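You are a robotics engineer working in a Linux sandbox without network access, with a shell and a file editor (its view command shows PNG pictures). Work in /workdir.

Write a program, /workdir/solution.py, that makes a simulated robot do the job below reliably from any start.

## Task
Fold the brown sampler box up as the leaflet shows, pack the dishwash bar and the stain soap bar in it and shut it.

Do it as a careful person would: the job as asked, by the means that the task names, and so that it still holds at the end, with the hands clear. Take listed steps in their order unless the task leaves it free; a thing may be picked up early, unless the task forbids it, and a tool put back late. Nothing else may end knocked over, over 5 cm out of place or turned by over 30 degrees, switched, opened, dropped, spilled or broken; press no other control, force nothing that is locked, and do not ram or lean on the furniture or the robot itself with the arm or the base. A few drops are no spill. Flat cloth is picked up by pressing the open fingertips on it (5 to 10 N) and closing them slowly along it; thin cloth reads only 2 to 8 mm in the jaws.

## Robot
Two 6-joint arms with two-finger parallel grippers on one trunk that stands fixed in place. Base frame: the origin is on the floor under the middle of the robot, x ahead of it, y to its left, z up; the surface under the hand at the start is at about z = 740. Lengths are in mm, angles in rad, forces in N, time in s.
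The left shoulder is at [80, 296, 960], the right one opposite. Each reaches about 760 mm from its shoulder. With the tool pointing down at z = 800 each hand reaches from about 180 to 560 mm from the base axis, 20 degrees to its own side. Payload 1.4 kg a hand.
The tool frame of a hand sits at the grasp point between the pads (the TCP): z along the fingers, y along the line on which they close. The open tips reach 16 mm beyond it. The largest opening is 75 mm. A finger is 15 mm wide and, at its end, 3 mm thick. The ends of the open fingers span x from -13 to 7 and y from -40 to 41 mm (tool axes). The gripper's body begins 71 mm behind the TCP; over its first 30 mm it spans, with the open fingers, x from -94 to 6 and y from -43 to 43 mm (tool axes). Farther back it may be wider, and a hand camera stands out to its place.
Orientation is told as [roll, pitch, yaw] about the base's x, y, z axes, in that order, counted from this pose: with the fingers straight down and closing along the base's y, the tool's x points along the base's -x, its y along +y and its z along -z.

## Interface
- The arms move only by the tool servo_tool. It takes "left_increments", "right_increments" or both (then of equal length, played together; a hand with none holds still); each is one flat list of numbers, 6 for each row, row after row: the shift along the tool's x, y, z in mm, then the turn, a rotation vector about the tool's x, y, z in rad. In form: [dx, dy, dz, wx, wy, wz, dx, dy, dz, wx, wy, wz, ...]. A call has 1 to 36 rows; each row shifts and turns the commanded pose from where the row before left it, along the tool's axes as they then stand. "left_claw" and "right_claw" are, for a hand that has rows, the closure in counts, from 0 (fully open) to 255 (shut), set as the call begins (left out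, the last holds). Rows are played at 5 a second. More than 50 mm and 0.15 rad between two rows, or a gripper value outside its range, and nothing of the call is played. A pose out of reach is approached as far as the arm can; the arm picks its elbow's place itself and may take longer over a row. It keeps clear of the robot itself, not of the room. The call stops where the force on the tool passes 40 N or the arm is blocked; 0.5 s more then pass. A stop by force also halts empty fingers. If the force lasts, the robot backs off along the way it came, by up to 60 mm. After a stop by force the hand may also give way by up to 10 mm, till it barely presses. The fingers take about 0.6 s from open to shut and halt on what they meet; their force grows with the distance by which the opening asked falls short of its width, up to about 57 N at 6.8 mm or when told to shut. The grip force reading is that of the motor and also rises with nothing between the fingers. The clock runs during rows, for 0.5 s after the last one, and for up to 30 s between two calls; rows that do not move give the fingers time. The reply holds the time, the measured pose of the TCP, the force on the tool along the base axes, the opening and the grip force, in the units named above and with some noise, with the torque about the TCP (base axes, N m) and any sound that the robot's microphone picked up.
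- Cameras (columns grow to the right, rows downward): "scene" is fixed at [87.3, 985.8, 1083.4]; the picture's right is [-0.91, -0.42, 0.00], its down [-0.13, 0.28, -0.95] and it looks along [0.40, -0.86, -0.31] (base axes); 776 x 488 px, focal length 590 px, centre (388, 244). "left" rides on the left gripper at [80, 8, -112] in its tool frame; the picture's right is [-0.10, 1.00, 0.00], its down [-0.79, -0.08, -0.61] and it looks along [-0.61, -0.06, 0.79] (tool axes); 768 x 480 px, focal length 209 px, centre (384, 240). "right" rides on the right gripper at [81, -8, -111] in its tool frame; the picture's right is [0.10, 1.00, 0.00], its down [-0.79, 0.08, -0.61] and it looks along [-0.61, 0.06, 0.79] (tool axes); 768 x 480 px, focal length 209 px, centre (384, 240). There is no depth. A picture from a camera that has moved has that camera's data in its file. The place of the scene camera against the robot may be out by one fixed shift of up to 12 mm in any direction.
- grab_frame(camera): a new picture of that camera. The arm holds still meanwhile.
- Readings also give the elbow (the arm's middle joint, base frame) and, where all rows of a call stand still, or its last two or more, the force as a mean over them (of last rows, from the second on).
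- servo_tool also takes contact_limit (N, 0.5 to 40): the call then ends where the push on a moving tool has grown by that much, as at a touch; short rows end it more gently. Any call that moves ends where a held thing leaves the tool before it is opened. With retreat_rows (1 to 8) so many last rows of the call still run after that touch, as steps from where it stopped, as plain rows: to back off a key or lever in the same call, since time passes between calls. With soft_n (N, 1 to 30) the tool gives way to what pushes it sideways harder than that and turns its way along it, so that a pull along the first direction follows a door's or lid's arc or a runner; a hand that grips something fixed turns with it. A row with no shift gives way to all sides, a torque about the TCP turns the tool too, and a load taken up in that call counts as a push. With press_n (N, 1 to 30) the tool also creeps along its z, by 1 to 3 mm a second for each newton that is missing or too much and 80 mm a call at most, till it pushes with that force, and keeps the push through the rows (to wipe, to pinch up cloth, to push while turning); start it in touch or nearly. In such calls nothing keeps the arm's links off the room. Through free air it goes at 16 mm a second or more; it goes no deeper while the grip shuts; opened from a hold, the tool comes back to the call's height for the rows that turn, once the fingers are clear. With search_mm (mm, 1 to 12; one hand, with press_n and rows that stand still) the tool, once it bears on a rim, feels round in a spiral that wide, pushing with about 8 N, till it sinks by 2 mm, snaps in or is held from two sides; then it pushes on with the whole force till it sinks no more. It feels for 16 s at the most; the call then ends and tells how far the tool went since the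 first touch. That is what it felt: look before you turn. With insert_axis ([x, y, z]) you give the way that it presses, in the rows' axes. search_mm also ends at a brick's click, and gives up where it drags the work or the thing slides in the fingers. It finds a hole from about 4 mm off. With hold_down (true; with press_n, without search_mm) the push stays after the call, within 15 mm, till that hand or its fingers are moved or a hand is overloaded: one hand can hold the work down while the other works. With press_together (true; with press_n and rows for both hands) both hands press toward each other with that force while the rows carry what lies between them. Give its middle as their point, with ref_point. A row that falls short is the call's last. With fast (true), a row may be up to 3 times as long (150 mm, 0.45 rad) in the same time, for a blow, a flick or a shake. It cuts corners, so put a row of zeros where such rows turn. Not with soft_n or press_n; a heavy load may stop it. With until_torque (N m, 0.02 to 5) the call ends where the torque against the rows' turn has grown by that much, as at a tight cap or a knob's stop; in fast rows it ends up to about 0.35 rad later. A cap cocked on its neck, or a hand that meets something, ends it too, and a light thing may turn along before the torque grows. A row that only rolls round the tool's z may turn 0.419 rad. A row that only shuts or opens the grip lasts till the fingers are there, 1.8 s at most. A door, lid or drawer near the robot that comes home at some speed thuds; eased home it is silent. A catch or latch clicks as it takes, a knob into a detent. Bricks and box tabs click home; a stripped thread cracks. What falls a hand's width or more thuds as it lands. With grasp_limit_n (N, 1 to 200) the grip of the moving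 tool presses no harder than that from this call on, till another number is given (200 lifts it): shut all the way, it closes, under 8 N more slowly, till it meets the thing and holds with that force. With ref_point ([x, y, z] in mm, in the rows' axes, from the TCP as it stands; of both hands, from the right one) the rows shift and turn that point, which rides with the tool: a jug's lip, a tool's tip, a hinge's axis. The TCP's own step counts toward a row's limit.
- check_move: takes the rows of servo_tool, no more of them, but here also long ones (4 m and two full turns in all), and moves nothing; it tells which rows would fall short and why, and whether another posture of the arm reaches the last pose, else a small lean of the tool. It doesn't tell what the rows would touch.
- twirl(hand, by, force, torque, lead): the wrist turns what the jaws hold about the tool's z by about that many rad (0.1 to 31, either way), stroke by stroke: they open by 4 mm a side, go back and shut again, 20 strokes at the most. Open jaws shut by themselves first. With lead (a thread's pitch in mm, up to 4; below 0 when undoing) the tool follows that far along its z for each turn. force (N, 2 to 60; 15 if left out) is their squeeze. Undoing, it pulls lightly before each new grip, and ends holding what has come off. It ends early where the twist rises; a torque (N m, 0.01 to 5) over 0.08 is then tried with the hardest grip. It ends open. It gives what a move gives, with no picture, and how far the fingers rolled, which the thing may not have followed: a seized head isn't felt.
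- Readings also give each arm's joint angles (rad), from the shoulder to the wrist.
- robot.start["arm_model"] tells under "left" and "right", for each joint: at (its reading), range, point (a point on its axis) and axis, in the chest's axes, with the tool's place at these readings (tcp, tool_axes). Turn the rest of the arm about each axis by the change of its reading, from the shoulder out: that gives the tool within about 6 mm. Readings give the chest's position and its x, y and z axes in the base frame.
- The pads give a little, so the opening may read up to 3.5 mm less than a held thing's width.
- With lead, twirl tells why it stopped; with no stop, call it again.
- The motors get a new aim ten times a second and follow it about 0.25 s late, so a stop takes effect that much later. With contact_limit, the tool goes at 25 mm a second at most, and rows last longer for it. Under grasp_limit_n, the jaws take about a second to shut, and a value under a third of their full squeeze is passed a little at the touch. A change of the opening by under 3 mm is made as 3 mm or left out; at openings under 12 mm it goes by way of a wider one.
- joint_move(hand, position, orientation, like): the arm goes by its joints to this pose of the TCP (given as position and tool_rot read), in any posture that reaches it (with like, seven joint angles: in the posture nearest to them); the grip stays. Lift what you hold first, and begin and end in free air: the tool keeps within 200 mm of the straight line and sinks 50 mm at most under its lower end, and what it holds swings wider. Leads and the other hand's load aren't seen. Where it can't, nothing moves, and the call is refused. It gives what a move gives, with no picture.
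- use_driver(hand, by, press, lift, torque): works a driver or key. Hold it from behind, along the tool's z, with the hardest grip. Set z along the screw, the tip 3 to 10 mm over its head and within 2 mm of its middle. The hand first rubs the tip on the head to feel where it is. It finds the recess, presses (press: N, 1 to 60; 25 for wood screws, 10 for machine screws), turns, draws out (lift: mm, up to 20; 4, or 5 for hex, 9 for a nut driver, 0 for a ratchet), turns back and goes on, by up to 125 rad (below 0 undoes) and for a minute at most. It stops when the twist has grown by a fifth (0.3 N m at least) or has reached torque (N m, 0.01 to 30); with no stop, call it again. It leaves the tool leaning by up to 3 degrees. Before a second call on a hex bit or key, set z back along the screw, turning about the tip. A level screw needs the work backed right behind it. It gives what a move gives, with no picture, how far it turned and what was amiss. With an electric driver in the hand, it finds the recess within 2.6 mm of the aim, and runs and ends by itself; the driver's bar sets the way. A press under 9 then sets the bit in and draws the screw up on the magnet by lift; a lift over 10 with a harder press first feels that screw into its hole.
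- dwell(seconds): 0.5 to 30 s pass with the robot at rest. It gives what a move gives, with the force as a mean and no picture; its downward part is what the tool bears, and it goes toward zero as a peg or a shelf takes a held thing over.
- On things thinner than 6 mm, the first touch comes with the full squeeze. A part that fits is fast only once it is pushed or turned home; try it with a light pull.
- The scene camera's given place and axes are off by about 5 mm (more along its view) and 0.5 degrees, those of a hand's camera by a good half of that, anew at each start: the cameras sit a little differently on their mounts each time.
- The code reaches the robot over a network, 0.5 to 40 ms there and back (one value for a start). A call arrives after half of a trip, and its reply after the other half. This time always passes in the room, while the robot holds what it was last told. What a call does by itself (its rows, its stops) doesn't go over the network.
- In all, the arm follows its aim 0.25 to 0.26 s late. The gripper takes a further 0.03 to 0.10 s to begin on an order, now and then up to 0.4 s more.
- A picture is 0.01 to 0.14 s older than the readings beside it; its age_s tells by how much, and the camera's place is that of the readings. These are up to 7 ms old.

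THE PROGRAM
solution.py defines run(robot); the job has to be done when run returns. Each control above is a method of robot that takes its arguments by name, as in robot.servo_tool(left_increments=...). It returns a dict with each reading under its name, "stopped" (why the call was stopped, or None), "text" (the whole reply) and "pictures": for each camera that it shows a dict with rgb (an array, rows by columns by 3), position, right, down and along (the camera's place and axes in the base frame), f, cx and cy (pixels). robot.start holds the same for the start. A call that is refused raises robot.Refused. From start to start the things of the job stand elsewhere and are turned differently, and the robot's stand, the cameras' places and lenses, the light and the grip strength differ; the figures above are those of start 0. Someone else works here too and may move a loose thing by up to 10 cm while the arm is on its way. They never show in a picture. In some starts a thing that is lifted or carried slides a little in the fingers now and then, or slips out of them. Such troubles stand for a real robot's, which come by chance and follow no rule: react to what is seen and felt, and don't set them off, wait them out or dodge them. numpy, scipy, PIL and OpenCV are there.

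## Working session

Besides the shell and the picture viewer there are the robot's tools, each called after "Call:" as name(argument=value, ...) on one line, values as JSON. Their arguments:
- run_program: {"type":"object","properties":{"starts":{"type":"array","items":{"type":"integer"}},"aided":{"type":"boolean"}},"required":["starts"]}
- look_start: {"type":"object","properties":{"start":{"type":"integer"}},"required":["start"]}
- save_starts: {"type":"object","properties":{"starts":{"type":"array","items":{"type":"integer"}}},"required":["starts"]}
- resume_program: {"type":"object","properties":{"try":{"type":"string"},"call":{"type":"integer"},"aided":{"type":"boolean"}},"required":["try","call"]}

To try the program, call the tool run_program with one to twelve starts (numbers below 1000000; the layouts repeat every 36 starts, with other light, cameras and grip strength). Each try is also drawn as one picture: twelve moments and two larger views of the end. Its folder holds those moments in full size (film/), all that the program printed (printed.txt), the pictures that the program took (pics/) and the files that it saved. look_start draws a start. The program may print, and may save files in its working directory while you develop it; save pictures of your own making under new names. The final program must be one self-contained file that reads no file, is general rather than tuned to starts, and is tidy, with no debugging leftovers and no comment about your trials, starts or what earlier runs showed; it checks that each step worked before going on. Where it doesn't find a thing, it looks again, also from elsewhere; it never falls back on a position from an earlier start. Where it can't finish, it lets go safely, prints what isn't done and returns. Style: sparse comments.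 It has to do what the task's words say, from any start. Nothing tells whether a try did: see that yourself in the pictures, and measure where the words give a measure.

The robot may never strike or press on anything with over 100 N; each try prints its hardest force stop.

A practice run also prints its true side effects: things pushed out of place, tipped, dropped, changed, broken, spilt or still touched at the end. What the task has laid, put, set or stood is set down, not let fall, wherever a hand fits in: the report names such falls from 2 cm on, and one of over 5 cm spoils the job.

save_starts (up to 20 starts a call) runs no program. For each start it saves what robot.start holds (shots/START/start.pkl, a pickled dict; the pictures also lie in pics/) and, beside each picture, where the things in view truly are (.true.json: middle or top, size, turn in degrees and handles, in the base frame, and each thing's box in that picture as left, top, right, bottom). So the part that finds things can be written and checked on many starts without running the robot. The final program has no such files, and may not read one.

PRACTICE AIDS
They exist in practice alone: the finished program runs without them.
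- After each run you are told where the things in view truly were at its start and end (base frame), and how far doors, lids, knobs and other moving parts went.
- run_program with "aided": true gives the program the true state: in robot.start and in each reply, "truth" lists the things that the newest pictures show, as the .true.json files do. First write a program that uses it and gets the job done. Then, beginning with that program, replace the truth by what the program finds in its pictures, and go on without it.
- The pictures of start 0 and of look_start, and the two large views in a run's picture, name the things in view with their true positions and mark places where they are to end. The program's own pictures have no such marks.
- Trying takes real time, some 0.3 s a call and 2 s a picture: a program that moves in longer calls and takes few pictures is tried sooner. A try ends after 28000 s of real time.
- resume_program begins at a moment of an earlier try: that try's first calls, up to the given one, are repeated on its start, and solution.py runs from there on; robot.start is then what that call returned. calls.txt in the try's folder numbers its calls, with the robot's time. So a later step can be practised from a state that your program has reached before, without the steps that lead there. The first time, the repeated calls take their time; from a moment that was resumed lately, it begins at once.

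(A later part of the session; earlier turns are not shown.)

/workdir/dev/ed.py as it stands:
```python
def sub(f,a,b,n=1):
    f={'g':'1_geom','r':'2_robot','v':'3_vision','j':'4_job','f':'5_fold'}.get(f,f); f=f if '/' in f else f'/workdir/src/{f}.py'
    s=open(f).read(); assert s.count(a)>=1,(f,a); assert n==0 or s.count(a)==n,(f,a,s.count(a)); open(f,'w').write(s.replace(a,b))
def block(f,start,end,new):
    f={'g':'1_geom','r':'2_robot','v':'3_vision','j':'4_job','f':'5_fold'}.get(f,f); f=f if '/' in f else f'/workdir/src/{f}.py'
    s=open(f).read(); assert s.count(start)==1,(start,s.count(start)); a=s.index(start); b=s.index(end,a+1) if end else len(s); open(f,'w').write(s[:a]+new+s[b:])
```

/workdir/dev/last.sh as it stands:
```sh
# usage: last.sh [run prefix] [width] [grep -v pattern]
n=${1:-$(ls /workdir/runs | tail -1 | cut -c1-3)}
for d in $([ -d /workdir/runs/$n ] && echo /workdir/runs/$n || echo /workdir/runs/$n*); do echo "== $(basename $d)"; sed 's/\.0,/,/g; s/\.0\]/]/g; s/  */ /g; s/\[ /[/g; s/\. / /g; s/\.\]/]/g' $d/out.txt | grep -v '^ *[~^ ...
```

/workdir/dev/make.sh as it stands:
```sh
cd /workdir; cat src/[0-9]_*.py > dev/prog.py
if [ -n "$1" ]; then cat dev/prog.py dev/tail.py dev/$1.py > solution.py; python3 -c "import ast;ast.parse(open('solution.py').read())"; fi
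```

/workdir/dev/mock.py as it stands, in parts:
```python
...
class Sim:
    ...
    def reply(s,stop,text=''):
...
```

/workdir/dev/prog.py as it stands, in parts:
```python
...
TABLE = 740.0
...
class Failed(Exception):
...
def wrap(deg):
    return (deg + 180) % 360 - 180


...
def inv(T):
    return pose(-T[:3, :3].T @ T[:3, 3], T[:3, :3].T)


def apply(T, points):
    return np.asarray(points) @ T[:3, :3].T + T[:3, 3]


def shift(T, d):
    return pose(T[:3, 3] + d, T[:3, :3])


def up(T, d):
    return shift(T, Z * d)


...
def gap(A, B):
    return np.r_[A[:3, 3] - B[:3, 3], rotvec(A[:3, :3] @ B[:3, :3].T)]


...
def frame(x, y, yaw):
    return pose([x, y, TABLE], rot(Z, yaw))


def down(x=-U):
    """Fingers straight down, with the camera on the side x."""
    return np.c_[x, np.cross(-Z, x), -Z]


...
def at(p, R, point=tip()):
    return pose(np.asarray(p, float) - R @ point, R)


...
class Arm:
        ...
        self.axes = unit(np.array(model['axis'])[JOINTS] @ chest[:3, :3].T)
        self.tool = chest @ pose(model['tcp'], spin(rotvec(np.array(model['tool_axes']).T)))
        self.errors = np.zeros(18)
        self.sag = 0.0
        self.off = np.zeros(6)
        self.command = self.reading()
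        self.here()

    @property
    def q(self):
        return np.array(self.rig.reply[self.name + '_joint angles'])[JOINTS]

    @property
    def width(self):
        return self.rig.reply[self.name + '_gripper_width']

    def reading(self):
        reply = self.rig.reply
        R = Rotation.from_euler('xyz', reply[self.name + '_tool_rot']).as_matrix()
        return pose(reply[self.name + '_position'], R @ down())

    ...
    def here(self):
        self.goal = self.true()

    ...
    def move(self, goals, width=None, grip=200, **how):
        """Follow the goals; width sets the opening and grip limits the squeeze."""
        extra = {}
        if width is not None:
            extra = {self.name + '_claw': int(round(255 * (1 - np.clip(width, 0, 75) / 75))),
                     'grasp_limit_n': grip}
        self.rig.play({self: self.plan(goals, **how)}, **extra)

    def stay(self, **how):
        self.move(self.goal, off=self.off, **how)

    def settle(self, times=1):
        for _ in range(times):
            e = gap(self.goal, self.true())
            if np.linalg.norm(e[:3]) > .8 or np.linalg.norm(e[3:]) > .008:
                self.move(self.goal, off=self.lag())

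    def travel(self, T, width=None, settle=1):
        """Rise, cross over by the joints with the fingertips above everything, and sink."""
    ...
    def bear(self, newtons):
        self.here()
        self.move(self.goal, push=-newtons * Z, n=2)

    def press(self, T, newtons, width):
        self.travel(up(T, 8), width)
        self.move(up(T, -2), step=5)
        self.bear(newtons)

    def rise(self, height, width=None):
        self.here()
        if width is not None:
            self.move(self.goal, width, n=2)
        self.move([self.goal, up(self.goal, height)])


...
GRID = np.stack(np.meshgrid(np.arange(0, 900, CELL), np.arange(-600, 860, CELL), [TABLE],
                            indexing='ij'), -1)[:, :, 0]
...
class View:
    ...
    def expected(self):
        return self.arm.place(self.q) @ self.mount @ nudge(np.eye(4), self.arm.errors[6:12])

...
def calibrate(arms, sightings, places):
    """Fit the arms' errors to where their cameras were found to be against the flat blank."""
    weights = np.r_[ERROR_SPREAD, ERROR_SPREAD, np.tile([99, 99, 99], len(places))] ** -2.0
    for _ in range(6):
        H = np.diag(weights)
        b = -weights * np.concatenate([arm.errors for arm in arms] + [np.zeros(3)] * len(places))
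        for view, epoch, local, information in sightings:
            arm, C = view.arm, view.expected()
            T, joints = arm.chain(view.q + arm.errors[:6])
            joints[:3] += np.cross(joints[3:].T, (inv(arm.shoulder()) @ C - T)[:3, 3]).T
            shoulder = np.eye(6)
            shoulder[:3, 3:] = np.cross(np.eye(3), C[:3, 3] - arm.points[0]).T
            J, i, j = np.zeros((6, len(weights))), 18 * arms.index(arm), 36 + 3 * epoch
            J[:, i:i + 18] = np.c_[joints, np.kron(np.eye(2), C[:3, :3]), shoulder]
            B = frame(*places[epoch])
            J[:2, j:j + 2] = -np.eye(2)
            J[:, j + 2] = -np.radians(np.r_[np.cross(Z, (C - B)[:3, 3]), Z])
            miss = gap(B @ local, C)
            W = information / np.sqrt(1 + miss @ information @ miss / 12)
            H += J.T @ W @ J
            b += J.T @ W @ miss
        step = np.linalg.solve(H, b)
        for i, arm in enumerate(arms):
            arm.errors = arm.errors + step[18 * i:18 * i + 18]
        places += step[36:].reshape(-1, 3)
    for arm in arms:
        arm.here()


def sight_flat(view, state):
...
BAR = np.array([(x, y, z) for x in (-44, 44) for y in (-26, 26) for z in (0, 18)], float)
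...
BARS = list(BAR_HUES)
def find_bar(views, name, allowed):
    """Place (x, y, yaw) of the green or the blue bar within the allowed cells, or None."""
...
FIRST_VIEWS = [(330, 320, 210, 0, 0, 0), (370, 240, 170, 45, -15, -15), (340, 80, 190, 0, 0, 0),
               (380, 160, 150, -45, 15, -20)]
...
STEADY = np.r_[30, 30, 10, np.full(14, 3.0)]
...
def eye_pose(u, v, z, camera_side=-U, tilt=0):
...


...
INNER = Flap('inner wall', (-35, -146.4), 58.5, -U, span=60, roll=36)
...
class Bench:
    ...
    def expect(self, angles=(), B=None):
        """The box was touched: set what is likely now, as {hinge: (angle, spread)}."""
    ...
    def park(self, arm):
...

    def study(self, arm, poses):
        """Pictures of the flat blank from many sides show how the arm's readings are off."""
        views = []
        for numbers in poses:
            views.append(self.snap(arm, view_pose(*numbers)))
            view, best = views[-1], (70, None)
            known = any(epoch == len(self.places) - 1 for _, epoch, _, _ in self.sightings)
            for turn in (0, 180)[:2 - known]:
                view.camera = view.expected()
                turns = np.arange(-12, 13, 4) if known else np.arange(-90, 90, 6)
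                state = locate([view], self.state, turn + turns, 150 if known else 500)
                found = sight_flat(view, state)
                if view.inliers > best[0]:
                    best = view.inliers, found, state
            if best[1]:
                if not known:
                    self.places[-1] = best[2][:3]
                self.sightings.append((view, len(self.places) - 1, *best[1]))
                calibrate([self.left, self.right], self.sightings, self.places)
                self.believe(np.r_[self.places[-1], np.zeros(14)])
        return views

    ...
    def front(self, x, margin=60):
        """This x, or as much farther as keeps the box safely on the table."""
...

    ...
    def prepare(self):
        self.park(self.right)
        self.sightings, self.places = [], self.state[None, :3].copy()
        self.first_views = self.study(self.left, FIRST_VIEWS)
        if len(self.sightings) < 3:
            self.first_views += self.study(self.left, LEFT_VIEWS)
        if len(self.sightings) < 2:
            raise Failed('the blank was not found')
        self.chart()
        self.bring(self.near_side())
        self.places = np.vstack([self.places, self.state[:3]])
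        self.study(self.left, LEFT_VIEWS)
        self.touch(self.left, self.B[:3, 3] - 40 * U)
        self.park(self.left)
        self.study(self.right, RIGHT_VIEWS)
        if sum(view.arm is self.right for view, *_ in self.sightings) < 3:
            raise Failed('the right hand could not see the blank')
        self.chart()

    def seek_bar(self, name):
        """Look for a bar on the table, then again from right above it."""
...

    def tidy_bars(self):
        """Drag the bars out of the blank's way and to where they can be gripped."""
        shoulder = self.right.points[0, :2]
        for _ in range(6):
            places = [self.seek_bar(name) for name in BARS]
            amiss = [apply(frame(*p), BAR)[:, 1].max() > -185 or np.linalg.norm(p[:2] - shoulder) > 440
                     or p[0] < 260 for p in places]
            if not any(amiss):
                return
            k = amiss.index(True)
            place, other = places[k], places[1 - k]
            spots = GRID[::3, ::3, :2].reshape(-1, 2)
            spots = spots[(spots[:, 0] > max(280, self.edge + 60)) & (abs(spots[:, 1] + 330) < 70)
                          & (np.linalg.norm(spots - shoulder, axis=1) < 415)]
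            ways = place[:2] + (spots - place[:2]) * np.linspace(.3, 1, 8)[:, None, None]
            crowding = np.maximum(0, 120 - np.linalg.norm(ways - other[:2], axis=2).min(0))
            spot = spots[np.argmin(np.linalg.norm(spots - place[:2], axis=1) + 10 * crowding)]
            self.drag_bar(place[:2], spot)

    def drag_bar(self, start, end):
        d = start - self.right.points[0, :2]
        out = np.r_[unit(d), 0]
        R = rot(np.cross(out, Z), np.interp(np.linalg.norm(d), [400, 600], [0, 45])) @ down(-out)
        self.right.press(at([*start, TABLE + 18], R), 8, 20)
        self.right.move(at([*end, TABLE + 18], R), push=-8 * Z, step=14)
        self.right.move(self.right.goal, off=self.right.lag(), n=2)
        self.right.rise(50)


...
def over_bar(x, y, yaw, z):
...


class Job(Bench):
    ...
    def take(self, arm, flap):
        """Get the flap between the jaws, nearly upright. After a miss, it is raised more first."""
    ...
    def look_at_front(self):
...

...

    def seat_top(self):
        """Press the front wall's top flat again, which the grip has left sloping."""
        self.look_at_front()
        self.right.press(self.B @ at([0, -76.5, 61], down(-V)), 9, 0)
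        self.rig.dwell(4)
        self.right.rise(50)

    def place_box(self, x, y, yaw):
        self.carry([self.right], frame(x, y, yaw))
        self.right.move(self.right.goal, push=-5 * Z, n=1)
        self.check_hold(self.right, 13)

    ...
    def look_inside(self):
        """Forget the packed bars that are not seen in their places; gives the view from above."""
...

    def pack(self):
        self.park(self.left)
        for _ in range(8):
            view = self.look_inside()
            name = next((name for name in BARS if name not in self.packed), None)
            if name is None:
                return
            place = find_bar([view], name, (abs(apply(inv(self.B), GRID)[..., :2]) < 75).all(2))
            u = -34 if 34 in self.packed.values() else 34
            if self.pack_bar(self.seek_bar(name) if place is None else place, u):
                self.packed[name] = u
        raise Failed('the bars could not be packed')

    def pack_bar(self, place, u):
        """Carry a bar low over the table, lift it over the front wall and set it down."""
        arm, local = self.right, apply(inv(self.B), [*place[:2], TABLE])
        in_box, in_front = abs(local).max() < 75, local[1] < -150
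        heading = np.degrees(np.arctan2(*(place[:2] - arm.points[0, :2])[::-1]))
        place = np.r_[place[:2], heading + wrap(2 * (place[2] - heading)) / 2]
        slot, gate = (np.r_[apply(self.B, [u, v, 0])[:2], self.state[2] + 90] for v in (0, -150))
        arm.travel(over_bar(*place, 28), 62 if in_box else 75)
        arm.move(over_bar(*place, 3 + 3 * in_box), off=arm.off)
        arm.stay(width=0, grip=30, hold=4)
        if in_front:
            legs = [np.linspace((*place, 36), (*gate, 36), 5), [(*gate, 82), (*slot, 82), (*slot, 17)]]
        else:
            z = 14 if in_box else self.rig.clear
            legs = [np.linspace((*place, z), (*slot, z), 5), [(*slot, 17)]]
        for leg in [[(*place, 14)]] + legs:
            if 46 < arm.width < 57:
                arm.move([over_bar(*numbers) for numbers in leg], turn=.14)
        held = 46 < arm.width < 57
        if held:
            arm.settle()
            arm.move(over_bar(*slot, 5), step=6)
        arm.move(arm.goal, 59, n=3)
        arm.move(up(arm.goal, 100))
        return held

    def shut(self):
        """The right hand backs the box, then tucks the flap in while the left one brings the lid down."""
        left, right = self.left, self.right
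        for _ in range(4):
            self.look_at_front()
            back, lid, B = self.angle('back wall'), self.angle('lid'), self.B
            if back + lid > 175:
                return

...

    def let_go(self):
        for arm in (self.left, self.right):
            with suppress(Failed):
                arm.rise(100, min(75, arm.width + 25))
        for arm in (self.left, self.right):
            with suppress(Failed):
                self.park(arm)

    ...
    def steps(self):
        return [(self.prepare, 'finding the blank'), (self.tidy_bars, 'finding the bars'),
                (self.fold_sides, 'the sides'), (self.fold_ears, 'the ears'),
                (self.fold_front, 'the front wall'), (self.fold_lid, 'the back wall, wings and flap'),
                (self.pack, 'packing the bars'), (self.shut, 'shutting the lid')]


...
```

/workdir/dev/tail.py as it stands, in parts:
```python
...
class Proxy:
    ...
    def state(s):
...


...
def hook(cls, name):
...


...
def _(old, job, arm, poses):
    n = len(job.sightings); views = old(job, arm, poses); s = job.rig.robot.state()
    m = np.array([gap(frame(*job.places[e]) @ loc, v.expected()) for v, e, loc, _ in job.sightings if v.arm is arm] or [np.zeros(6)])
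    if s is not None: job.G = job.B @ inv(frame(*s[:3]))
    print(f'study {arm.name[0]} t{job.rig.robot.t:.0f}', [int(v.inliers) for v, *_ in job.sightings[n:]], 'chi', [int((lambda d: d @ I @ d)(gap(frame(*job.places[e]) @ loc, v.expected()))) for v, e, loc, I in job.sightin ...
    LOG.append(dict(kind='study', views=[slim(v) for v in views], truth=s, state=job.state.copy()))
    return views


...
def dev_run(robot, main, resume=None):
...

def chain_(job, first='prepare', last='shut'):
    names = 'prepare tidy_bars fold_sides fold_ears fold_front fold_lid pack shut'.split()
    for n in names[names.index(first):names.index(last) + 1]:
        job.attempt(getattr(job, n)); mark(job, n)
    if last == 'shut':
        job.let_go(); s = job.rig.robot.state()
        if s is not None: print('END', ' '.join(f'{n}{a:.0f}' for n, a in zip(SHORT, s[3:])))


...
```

Call:
resume_program(try="049_start2", call=597, aided=true)

```text
start 2: the program ran to its end; ended at 1064 s after 91 calls; force stops 1, the hardest at 42 N; side effects: none; picture: runs/052_start2/film.png
truly, at the start (base frame, mm): brown sampler box middle [500.0, 200.0, 741.0], turned -23.0 degrees; dishwash bar middle [493.0, -235.0, 749.0], turned -10.0 degrees; brown sampler box inside top [501.0, 202.0, 743.0], turned -23.0 degrees; stain soap bar middle [634.0, -219.0, 749.0], turned -55.0 degrees; brown sampler box left lid wing middle [491.0, 444.0, 741.0], turned to 0.0 degrees (shut 90.0, open 0.0); brown sampler box left back ear middle [437.0, 345.0, 741.0], turned to 0.0 degrees (shut 90.0, open 0.0); brown sampler box left side middle [394.0, 246.0, 741.0], turned to -0.0 degrees (shut 90.0, open 0.0); brown sampler box lid middle [586.0, 399.0, 741.0], turned to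 0.0 degrees (shut 90.0, open 0.0); brown sampler box lid flap middle [625.0, 492.0, 741.0], turned to 0.0 degrees (shut 90.0, open 0.0); brown sampler box back wall middle [544.0, 302.0, 741.0], turned to -0.0 degrees (shut 90.0, open 0.0); brown sampler box left front ear middle [351.0, 147.0, 741.0], turned to -0.0 degrees (shut 90.0, open 0.0)
truly, at the end (base frame, mm): brown sampler box middle [372.0, 40.0, 741.0], turned 0.0 degrees; dishwash bar middle [402.0, 39.0, 752.0], turned 90.0 degrees; brown sampler box inside top [372.0, 42.0, 743.0], turned 0.0 degrees; stain soap bar middle [334.0, 36.0, 752.0], turned 90.0 degrees; brown sampler box wall top middle [372.0, -38.0, 800.0], turned to 89.4 degrees (shut 90.0, open 0.0); brown sampler box left front ear middle [314.0, -38.0, 771.0], turned to 89.6 degrees (shut 90.0, open 0.0); brown sampler box front wall middle [372.0, -42.0, 771.0], turned to 89.5 degrees (shut 90.0, open 0.0); brown sampler box inner wall middle [372.0, -34.0, 771.0], turned to 89.9 degrees (shut 90.0, open 0.0); brown sampler box lid flap middle [372.0, -30.0, 772.0], turned to 86.8 degrees (shut 90.0, open 0.0); brown sampler box left back ear middle [315.0, 119.0, 771.0], turned to 89.5 degrees (shut 90.0, open 0.0); brown sampler box back wall middle [373.0, 123.0, 771.0], turned to 87.9 degrees (shut 90.0, open 0.0); brown sampler box right back ear middle [430.0, 118.0, 771.0], turned to 89.5 degrees (shut 90.0, open 0.0); brown sampler box left side middle [285.0, 41.0, 771.0], turned to 89.5 degrees (shut 90.0, open 0.0); brown sampler box left lid wing middle [292.0, 45.0, 776.0], turned to 93.7 degrees (shut 90.0, open 0.0); brown sampler box lid middle [372.0, 47.0, 798.0], turned to 93.1 degrees (shut 90.0, open 0.0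); brown sampler box right lid wing middle [452.0, 44.0, 776.0], turned to 95.0 degrees (shut 90.0, open 0.0)
truly, parts that move: brown sampler box left lid wing turns from 90 (shut) to 0 (open) degrees: 0 at the start, 0 to 93.9 on the way, 93.7 at the end; brown sampler box left back ear turns from 90 (shut) to 0 (open) degrees: 0 at the start, 0 to 91.8 on the way, 89.5 at the end; brown sampler box left side turns from 90 (shut) to 0 (open) degrees: -0 at the start, -0 to 89.5 on the way, 89.5 at the end; brown sampler box lid turns from 90 (shut) to 0 (open) degrees: 0 at the start, -0.8 to 93.2 on the way, 93.1 at the end; brown sampler box lid flap turns from 90 (shut) to 0 (open) degrees: 0 at the start, 0 to 105 on the way, 86.8 at the end; brown sampler box back wall turns from 90 (shut) to 0 (open) degrees: -0 at the start, -0 to 90.4 on the way, 87.9 at the end; brown sampler box left front ear turns from 90 (shut) to 0 (open) degrees: -0 at the start, -0 to 89.8 on the way, 89.6 at the end; brown sampler box right lid wing turns from 90 (shut) to 0 (open) degrees: 95.1 at the start, 95 to 95.1 on the way, 95 at the end
```

```bash
cd /workdir; sh dev/last.sh
```

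```text
== 052_start2
press 24 603 [373 42 0] [89.7 81.1 98.9] 0.0 [-0 -1 26] tip [-2.5 -78.5 58 ]
 F r [2 3 29] bear:357
press 28 605 [373 41 0] [89.8 88.7 91.8] 0.0 [2 3 29] tip [-3.3 -78.6 53.7]
 F r [1 2 38] bear:357
press 32 607 [373 41 0] [89.8 90.5 90 ] 0.0 [1 2 38] tip [-3.9 -79.3 51.7]
 STOP 608 row 2 (right hand): F at 42 N (the reading bear:357
 up 610 [374 40 1] [89.5 90.5 88.7] 0.0 [1 1 -3] tip [-4.1 -77.4 77.9]
later 612 [374 40 1] [89.5 90.5 88.7] 0.0 [0 1 -1] tip [-4.8 -79.1 80.8]
L0 c617 t952 look_inside q0.93 [373 38 0] e[-3.2 1 -0.3] RF90(+8) LF90(+9) TOP90(-8) IN89(+9) RW95(+7)
bar dish [472 -240 154] err [1 1 0.5] c 621
pack [472 -240 154] 34 True
L1 c636 t981 look_inside q0.93 [374 35 0] e[-2.5 -1.3 -0.4] RF90(+9) TOP90(-10) IN89(+9) RW95(+9)
bar stai [460 -392 104] err [3.2 -1.1 -1.5] c 640
pack [460 -392 104] -34 True
L2 c655 t1014 look_inside q0.92 [372 36 -1] e[-2.3 -0.2 -0.3] TOP90(-9) IN90(+8)
MARK pack c655 t1014 pics15 real60 cpu3
L3 c659 t1019 shut q0.97 [374 36 -1] e[-0.5 0.6 -0.5] TOP90(-6) IN90(+8)
L4 c682 t1055 shut q0.94 [373 36 -1] e[-1.1 -0.8 -0.4] RS90(+6) LF90(+8) TOP89(-5) IN90(+9) BK88(+2) LID93(-4)
MARK shut c682 t1055 pics19 real83 cpu5
END RS90 LS90 RB90 LB90 RF90 LF90 FW90 TOP89 IN90 BK88 LID93 RW95 LW94 FL87
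MARK end c688 t1064 pics19 real86 cpu5
```

```bash
cd /workdir; for n in 1069 1078 1080 1098 1099 1101; do sed -n ${n}p dev/prog_049.py; done; sh dev/last.sh 049_start25 130 | sed -n '/MARK tidy/,/MARK fold_front/p' | grep -v "fold_ear \|fold_ears \|slip"; sed -n '100,112p' runs/049_start25/calls.txt | cut -c1-200
```

```text
        arm.stay(width=0, grip=13, hold=4)
        arm.move(rolled(8), push=-19 * Z - 2 * out, point=finger, n=2)
        arm.move(arc, push=-19 * Z - 4 * out, point=finger, turn=.14)
        arm.move([flap.tool(B, along, low, -lean, width) for along in (x + 5, under)], n=2)
        arm.settle()
        arm.move(bitten, 0, grip=14, n=2, hold=3)
MARK tidy_bars c96 t137 pics34 real70 cpu10
L4 c101 t144 fold_side q0.98 [385 268 -170] e[0.7 -1.2 -0.2] 
 STOP 109 row 6 (left hand): F at 40 N (the readings take>pinch:1080
L5 c115 t166 take q0.98 [391 269 -170] e[2.1 -0.2 -0.2] RS18(-1)
 felt r38 w2.2 [4.8 -0.7]
L6 c132 t193 fold_side q0.99 [433 218 158] e[2 0.5 0.1] RS48(-2) RB0(+1) RF-0(+1)
 felt r22 w2.0 [2.5 -2.2]
L7 c155 t242 fold_side q0.99 [393 132 9] e[0.6 -1 -0.4] RS87(-0) RB-11(-0) RF-11(+1)
L8 c159 t246 fold_side q0.98 [394 132 9] e[1.8 -1 -0.1] 
 F l [-2 -2 29] take>pinch:1069
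 F l [-6 -4 29] take>pinch:1078
 STOP 167 row 6 (left hand): F at 40 N (the readings take>pinch:1080
L9 c173 t267 take q0.99 [397 136 10] e[2.2 1.4 0.3] LS20(-2)
 felt r36 w2.0 [-4.3 3.7]
L10 c195 t307 fold_side q0.98 [361 86 2] e[-1.2 -0.7 0.2] LS87(-0) LB-10(+0) LF-10(+1)
MARK fold_sides c195 t307 pics48 real176 cpu14
sag r 1.7
L25 c327 t497 fold_front q0.98 [397 67 0] e[0.7 0.5 0.1] 
 STOP 333 row 1 (right hand): F at 40 N (the reading take>pinch:1069
L26 c339 t511 take q0.98 [396 67 0] e[0.7 -0 0.2] IN0(+1)
L27 c354 t534 take q0.99 [397 63 -2] e[0.7 -0.4 -0.3] RF91(-5) IN10(+1)
 STOP 360 row 1 (right hand): F at 40 N (the reading take>pinch:1069
L28 c366 t547 take q0.98 [397 64 -2] e[0.5 0.3 -0.4] IN10(+2)
L29 c381 t570 take q0.99 [398 58 -4] e[-0 -0.5 -0.2] IN18(+2)
L30 c395 t586 fold_front q0.99 [387 64 -2] e[2.1 -0 -0.4] TOP9(-10) IN57(+6)
L31 c407 t600 fold_front q0.98 [382 64 -2] e[-0.4 0.6 0.4] FW35(+1) IN32(+0)
 F r [-12 -2 27] fold_front>roll_front:1361
 heard: click, click fold_front>roll_front:1361
L32 c433 t634 fold_front q0.98 [391 63 2] e[-0 0.5 0.4] FW90(+0) TOP83(-0) IN96(+1)
MARK fold_front c433 t634 pics92 real431 cpu26
100 144.0 s servo_tool
101 144.1 s grab_frame
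102 146.0 s servo_tool
103 146.8 s servo_tool
104 147.5 s servo_tool
105 148.4 s servo_tool
106 149.4 s servo_tool
107 155.7 s servo_tool
108 157.2 s servo_tool
109 159.1 s servo_tool
110 160.3 s servo_tool
111 161.4 s servo_tool
112 163.8 s servo_tool
```

```bash
cd /workdir; python3 - <<'EOF'
import sys; sys.path.insert(0,'dev')
from ed import *
sub('r','''    def reading(self):''','''    @property
    def load(self):
        return np.linalg.norm(self.rig.reply[self.name + '_force'])

    def reading(self):''')
block('f','    def seat_top(self):','    def place_box(','''    def seat_top(self):
        """Press the tabs fully home, so that the front wall's top lies flat."""
        self.look_at_front()
        with suppress(HeldUp):
            self.right.press(self.B @ at([0, -78, 61], down(-V)), 18, 0)
            for newtons in (23, 26, 28, 30):
                if self.right.load < 30:
                    self.right.bear(newtons)
        self.right.rise(50)

''')
EOF
cat > dev/m1.py <<'EOF'


TRACE = ['pinch', 'rise', ['right']]
@hook(Proxy, 'note')
def _(old, s, r):
    if r.get('stopped') and 'held thing' not in r['stopped']: print(r['text'][:900])
    return old(s, r)
def main(job):
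    job.spread = STEADY.copy()
    job.take(job.right, INNER)
def run(robot): dev_run(robot, main, '049_start25/mark_c327')
EOF
sh dev/make.sh m1
```

```text
(no output)
```

Call:
resume_program(try="049_start25", call=327, aided=true)

```text
start 25: the program ran to its end; ended at 559 s after 41 calls; force stops 2, the hardest at 40 N; side effects: none; picture: runs/053_start25/film.png
truly, at the start (base frame, mm): brown sampler box middle [410.0, 338.0, 741.0], turned -168.0 degrees; dishwash bar middle [290.0, -161.0, 749.0], turned 107.0 degrees; brown sampler box inside top [410.0, 336.0, 743.0], turned -168.0 degrees; stain soap bar middle [415.0, -163.0, 749.0], turned -130.0 degrees; brown sampler box right side middle [297.0, 314.0, 741.0], turned to -0.0 degrees (shut 90.0, open 0.0); brown sampler box front wall middle [387.0, 446.0, 741.0], turned to -0.0 degrees (shut 90.0, open 0.0); brown sampler box right front ear middle [274.0, 419.0, 741.0], turned to -0.0 degrees (shut 90.0, open 0.0); brown sampler box wall top middle [380.0, 478.0, 741.0], turned to -0.0 degrees (shut 90.0, open 0.0); brown sampler box right lid wing middle [354.0, 101.0, 741.0], turned to 0.0 degrees (shut 90.0, open 0.0); brown sampler box inner wall middle [373.0, 509.0, 741.0], turned to 0.0 degrees (shut 90.0, open 0.0); brown sampler box back wall middle [433.0, 230.0, 741.0], turned to -0.0 degrees (shut 90.0, open 0.0); brown sampler box left side middle [523.0, 362.0, 741.0], turned to -0.0 degrees (shut 90.0, open 0.0); brown sampler box right back ear middle [319.0, 209.0, 741.0], turned to 0.0 degrees (shut 90.0, open 0.0); brown sampler box left front ear middle [500.0, 467.0, 741.0], turned to -0.0 degrees (shut 90.0, open 0.0); brown sampler box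 lid flap middle [476.0, 28.0, 741.0], turned to 0.0 degrees (shut 90.0, open 0.0); brown sampler box left back ear middle [545.0, 257.0, 741.0], turned to 0.0 degrees (shut 90.0, open 0.0)
truly, at the end (base frame, mm): brown sampler box middle [401.0, 97.0, 741.0], turned -3.0 degrees; dishwash bar middle [287.0, -255.0, 749.0], turned 107.0 degrees; brown sampler box inside top [401.0, 99.0, 743.0], turned -3.0 degrees; stain soap bar middle [419.0, -259.0, 749.0], turned -129.0 degrees; brown sampler box inner wall middle [393.0, -76.0, 751.0], turned to 17.8 degrees (shut 90.0, open 0.0); brown sampler box wall top middle [394.0, -46.0, 742.0], turned to 1.0 degrees (shut 90.0, open 0.0); brown sampler box front wall middle [396.0, -13.0, 742.0], turned to 0.2 degrees (shut 90.0, open 0.0); brown sampler box left front ear middle [339.0, 22.0, 772.0], turned to 90.6 degrees (shut 90.0, open 0.0); brown sampler box left lid wing middle [307.0, 322.0, 742.0], turned to 0.7 degrees (shut 90.0, open 0.0); brown sampler box right front ear middle [456.0, 17.0, 772.0], turned to 91.0 degrees (shut 90.0, open 0.0); brown sampler box lid middle [411.0, 314.0, 742.0], turned to -0.1 degrees (shut 90.0, open 0.0); brown sampler box lid flap middle [415.0, 414.0, 742.0], turned to 0.0 degrees (shut 90.0, open 0.0); brown sampler box left side middle [313.0, 101.0, 771.0], turned to 87.3 degrees (shut 90.0, open 0.0); brown sampler box left back ear middle [346.0, 178.0, 772.0], turned to 90.3 degrees (shut 90.0, open 0.0); brown sampler box right side middle [489.0, 94.0, 771.0], turned to 87.3 degrees (shut 90.0, open 0.0); brown sampler box back wall middle [406.0, 208.0, 742.0], turned to 0.1 degrees (shut 90.0, open 0.0)
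truly, parts that move: brown sampler box right side turns from 90 (shut) to 0 (open) degrees: -0 at the start, -0 to 146.6 on the way, 87.3 at the end; brown sampler box front wall turns from 90 (shut) to 0 (open) degrees: -0 at the start, -0.3 to 0.7 on the way, 0.2 at the end; brown sampler box right front ear turns from 90 (shut) to 0 (open) degrees: -0 at the start, -24.3 to 172.1 on the way, 91 at the end; brown sampler box wall top turns from 90 (shut) to 0 (open) degrees: -0 at the start, -1.2 to 11 on the way, 1 at the end; brown sampler box right lid wing turns from 90 (shut) to 0 (open) degrees: 0 at the start, 0 to 0.8 on the way, 0.7 at the end; brown sampler box inner wall turns from 90 (shut) to 0 (open) degrees: 0 at the start, 0 to 40.6 on the way, 17.8 at the end; brown sampler box back wall turns from 90 (shut) to 0 (open) degrees: -0 at the start, -0.3 to 1.2 on the way, 0.1 at the end; brown sampler box left side turns from 90 (shut) to 0 (open) degrees: -0 at the start, -0 to 146.4 on the way, 87.3 at the end
```

```bash
cd /workdir; sh dev/last.sh 053 400
```

```text
== 053_start25
 328 take>pinch:1069 (array([-1., 0., 2]), 66.0)
 329 take>pinch:1069 (array([2., 1., -0]), 66.0)
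 330 take>pinch:1069 (array([-2., 0., -2]), 66.0)
 331 take>pinch:1070 (array([-6., -4., 5]), 66.0)
 332 take>pinch:1072 (array([-2., -1., 21]), 66.0)
 333 take>pinch:1073 (array([-1., -0., 19]), 61.0)
 334 take>pinch:1082 (array([0., -4., 24]), 60.8)
 335 take>pinch:1084 (array([-1., -4., 24]), 59.6)
 slip take>pinch:1085
 336 take>pinch:1085 (array([2., 1., -1]), 37.8)
 337 take>pinch:1085 (array([-2., -1., -1]), 16.8)
 338 take>pinch:1086 (array([6., 6., -3]), 65.6)
 339 take>pinch:1087 (array([5., 3., -2]), 65.6)
L0 c343 t522 take q0.99 [396 61 -1] e[-0.2 0.2 0.2] IN8(+0)
 344 take>pinch:1069 (array([-0., -0., 2]), 65.6)
 345 take>pinch:1069 (array([-5., -3., 1]), 65.6)
 346 take>pinch:1069 (array([3., 1., -1]), 65.6)
 347 take>pinch:1070 (array([-1., 0., 2]), 65.6)
 348 take>pinch:1072 (array([0., -1., 19]), 65.6)
 349 take>pinch:1073 (array([0., -2., 18]), 60.2)
 350 take>pinch:1082 (array([2., -4., 21]), 59.8)
 351 take>pinch:1084 (array([6., 2., 20]), 55.2)
 352 take>pinch:1085 (array([-2., -1., 4]), 45.4)
 353 take>pinch:1086 (array([6., 5., -3]), 66.2)
 354 take>pinch:1087 (array([5., 3., -1]), 66.2)
L1 c358 t546 take q0.98 [397 59 -3] e[0.1 0.2 -0.3] IN16(+1)
 367 take>rise:371 (array([2., -1., -2]), 46.8)
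 368 take>rise:372 (array([0., 0., -3]), 46.8)
MARK end c368 t558 pics4 real36 cpu2
```

```bash
cd /workdir; python3 - <<'EOF'
import sys; sys.path.insert(0,'dev')
from ed import *
sub('v','''    """Fit the arms' errors to where their cameras were found to be against the flat blank."""''',
'''    """Fit the arms' errors to where their cameras were found to be against the flat blank.
    Gives the worst misfit that is left."""''')
sub('v','''        H = np.diag(weights)
        b = -weights''','''        H, misfits = np.diag(weights), []
        b = -weights''')
sub('v','''            W = information / np.sqrt(1 + miss @ information @ miss / 12)
''','''            misfits.append(miss @ information @ miss)
            W = information / np.sqrt(1 + misfits[-1] / 12)
''')
sub('v','''    for arm in arms:
        arm.here()
''','''    for arm in arms:
        arm.here()
    return max(misfits)
''')
sub('j','''                calibrate([self.left, self.right], self.sightings, self.places)
''','''                misfit = calibrate([self.left, self.right], self.sightings, self.places)
                if misfit > 60 and self.misses['blank'] < 2:
                    self.misses['blank'] += 1
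                    calibrate([self.left, self.right], self.sightings[-1:], self.places)
                    raise Failed('the blank has moved')
''')
sub('j','''            raise Failed('the right hand could not see the blank')
''','''            raise Failed('the right hand could not see the blank')
        self.park(self.right)
        self.study(self.left, FIRST_VIEWS[:1:-1])
''')
block('j','    def tidy_bars(self):','    def drag_bar(','''    def tidy_bars(self, names=BARS, limit=-185):
        """Drag the bars to the right of y = limit and to where they can be gripped. Gives their places."""
        shoulder = self.right.points[0, :2]
        spots = GRID[::3, ::3, :2].reshape(-1, 2)
        spots = spots[(spots[:, 0] > self.front(280)) & (abs(spots[:, 1] + 330) < 70)
                      & (np.linalg.norm(spots - shoulder, axis=1) < 415)]
        for _ in range(6):
            places = [self.seek_bar(name) for name in names]
            others = places[::-1] if len(places) > 1 else [np.zeros(3)]
            for place, other in zip(places, others):
                start = place[:2]
                if (apply(frame(*place), BAR)[:, 1].max() > limit or np.linalg.norm(start - shoulder) > 440
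                        or start[0] < 260 or np.linalg.norm(start - other[:2]) < 92):
                    ways = start + (spots - start) * np.linspace(.3, 1, 8)[:, None, None]
                    crowding = np.maximum(0, 120 - np.linalg.norm(ways - other[:2], axis=2).min(0))
                    self.drag_bar(start, spots[np.argmin(np.linalg.norm(spots - start, axis=1) + 10 * crowding)])
                    break
            else:
                break
        return places

''')
block('f','    def pack(self):','    def shut(','''    def pack(self):
        self.park(self.left)
        for _ in range(8):
            view = self.look_inside()
            names = [name for name in BARS if name not in self.packed]
            if not names:
                return
            inside = (abs(apply(inv(self.B), GRID)[..., :2]) < 75).all(2)
            strays = {name: find_bar([view], name, inside) for name in names}
            name = max(names, key=lambda name: strays[name] is not None)
            place = self.tidy_bars(names, -120)[0] if strays[name] is None else strays[name]
            u = -34 if 34 in self.packed.values() else 34
            if self.pack_bar(place, u):
                self.packed[name] = u
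        raise Failed('the bars could not be packed')

    def pack_bar(self, place, u):
        """Carry a bar low over the table, lift it over the front wall and set it down. If it meets
        something on the way, it is put back."""
        arm, local = self.right, apply(inv(self.B), [*place[:2], TABLE])
        in_box, in_front = abs(local).max() < 75, local[1] < -150
        heading = np.degrees(np.arctan2(*(place[:2] - arm.points[0, :2])[::-1]))
        place = np.r_[place[:2], heading + wrap(2 * (place[2] - heading)) / 2]
        slot, gate = (np.r_[apply(self.B, [u, v, 0])[:2], self.state[2] + 90] for v in (0, -150))
        arm.travel(over_bar(*place, 28), 62 if in_box else 75)
        arm.move(over_bar(*place, 3 + 3 * in_box), off=arm.off)
        arm.stay(width=0, grip=30, hold=4)
        if in_front:
            legs = [np.linspace((*place, 36), (*gate, 36), 5), [(*gate, 82), (*slot, 82), (*slot, 17)]]
        else:
            z = 14 if in_box else self.rig.clear
            legs = [np.linspace((*place, z), (*slot, z), 5), [(*slot, 17)]]
        try:
            for leg in [[(*place, 14)]] + legs:
                if 46 < arm.width < 57:
                    arm.move([over_bar(*numbers) for numbers in leg], turn=.14)
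            packed = 46 < arm.width < 57
            if packed:
                arm.settle()
                arm.move(over_bar(*slot, 5), step=6)
        except HeldUp:
            packed = False
            arm.travel(over_bar(*place, 15))
            arm.move(over_bar(*place, 3 + 3 * in_box), step=6)
        arm.move(arm.goal, 59, n=3)
        arm.move(up(arm.goal, 100))
        return packed

''')
sub('f','''    def let_go(self):''','''    def push_back(self):
        """Leave the box wholly on the table."""
        lack = self.edge + 96 - self.state[0]
        if lack > 0:
            start = self.B @ eye_pose(-106, 0, 22)
            self.left.travel(start, 75)
            self.left.move(shift(start, (lack + 14) * U), step=8)
            self.left.move([start, up(start, 90)])
            self.expect(B=shift(self.B, lack * U))

    def let_go(self):''')
sub('f','''(self.shut, 'shutting the lid')]''','''(self.shut, 'shutting the lid'),
                (self.push_back, "moving the box from the table's edge")]''')
sub('dev/tail.py',"fold_lid pack shut'.split()","fold_lid pack shut push_back'.split()")
sub('dev/tail.py',"last='shut'):","last='push_back'):")
sub('dev/tail.py',"if last == 'shut':","if last == 'push_back':")
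sub('dev/tail.py',"""'chi', [int((lambda d: d @ I @ d)(gap(frame(*job.places[e]) @ loc, v.expected()))) for v, e, loc, I in job.sightings]""","""'chi', max([0] + [int((lambda d: d @ I @ d)(gap(frame(*job.places[e]) @ loc, v.expected()))) for v, e, loc, I in job.sightings])""")
EOF
printf '\n\ndef run(robot): dev_run(robot, chain_)\n' > dev/m1.py; sh dev/make.sh m1; python3 -m pyflakes dev/prog.py 2>/dev/null; python3 -c "
import sys; sys.path.insert(0,'dev'); import prog"; cat dev/dry.py | head -50
```

```text
import sys,pickle,traceback,json,glob; sys.path.insert(0,'/workdir/dev')
import prog; from prog import *
np.set_printoptions(precision=1,suppress=True,linewidth=200)
def stack(): return [f.name for f in traceback.extract_stack() if f.filename.endswith('prog.py') and f.name not in('play','move','travel','settle','stay')]
class Fake:
    def __init__(s):
        s.start=pickle.load(open('/workdir/shots/13/start.pkl','rb')); s.r=dict(s.start); s.t=0; s.n=0; s.pics=0; s.seen=set()
    def servo_tool(s,**k):
        r=dict(s.r); r['stopped']=None; r['text']=''; s.n+=1; n=0
        for arm in (s.job.left,s.job.right):
            h=arm.name
            if h+'_increments' not in k: continue
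            rows=np.reshape(k[h+'_increments'],(-1,6)); n=len(rows); assert n<=36 and np.linalg.norm(rows[:,:3],axis=1).max()<50 and np.linalg.norm(rows[:,3:],axis=1).max()<.15
            q=arm.solve(arm.command,arm.qlast); T=arm.chain(q)[0]
            j=np.zeros(7); j[JOINTS]=q; r[h+'_joint angles']=j; r[h+'_position']=T[:3,3]; r[h+'_tool_rot']=Rotation.from_matrix(T[:3,:3]@down().T).as_euler('xyz')
            if h+'_claw' in k:
                st=stack(); w=75*(1-k[h+'_claw']/255)
                r[h+'_gripper_width']=w or (60 if 'pinch' in st else 51.7 if 'pack_bar' in st else 8.8 if st[-1]=='fold_lid' else 2.2)
            if 'roll_front' in stack(): r['text']='click'
        s.t+=n*.2+.5; s.r=r; return r
    def dwell(s,seconds): s.t+=seconds; return s.r
oldplan=Arm.plan
def plan(self,goals,**k):
    q=self.joints(self.goal,self.q)
    for T in goals if isinstance(goals,list) else [goals]:
        for P in between(self.goal,T,60,.3): q=self.joints(P,q)
        e=gap(self.true(q),T); e=np.linalg.norm(e*np.repeat([1,200],3))
        key='>'.join(stack()[-3:])
        if (e>2 or T[0,3]<228) and key not in self.rig.robot.seen: self.rig.robot.seen.add(key); print('  unreach',self.name,key,T[:3,3],round(e),q)
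    self.qlast=q
    return oldplan(self,goals,**k)
Arm.plan=plan
class Dry(Job):
    def look(s,arm,*poses):
        B=s.B
        for T in poses: s.snap(arm,B@T)
        s.spread=STEADY.copy(); s.believe(s.prior.copy())
    def look_inside(s): s.look(s.right,*[eye_pose(0,v,s.rig.clear,-V) for v in (-170,-10)])
    def seek_bar(s,name): return np.array([400,-280,30.])
    def touch(s,arm,p): Job.touch(s,arm,p); arm.sag=0
prog.View=lambda *a:None; prog.find_bar=lambda *a:None
def picture(s,arm): s.robot.pics+=1
Rig.picture=picture
for x,y,yaw,edge in eval(sys.argv[1]):
    f=Fake(); job=f.job=Dry(f); job.edge=edge; job.room=np.maximum(0,edge+425-GRID[...,0]); job.believe(np.r_[x,y,yaw,np.zeros(14)]); print(x,y,yaw,edge)
    try:
        job.park(job.right); job.bring(job.near_side()); print(' at',job.state[:3])
        for n in 'fold_sides fold_ears fold_front fold_lid pack shut let_go'.split()[:int(sys.argv[2])]:
            getattr(job,n)(); print(' ',n,f't{f.t:.0f} n{f.n} p{f.pics}',job.state[:3],end=';')
    except Failed as e: print('FAILED',e,job.state)
```

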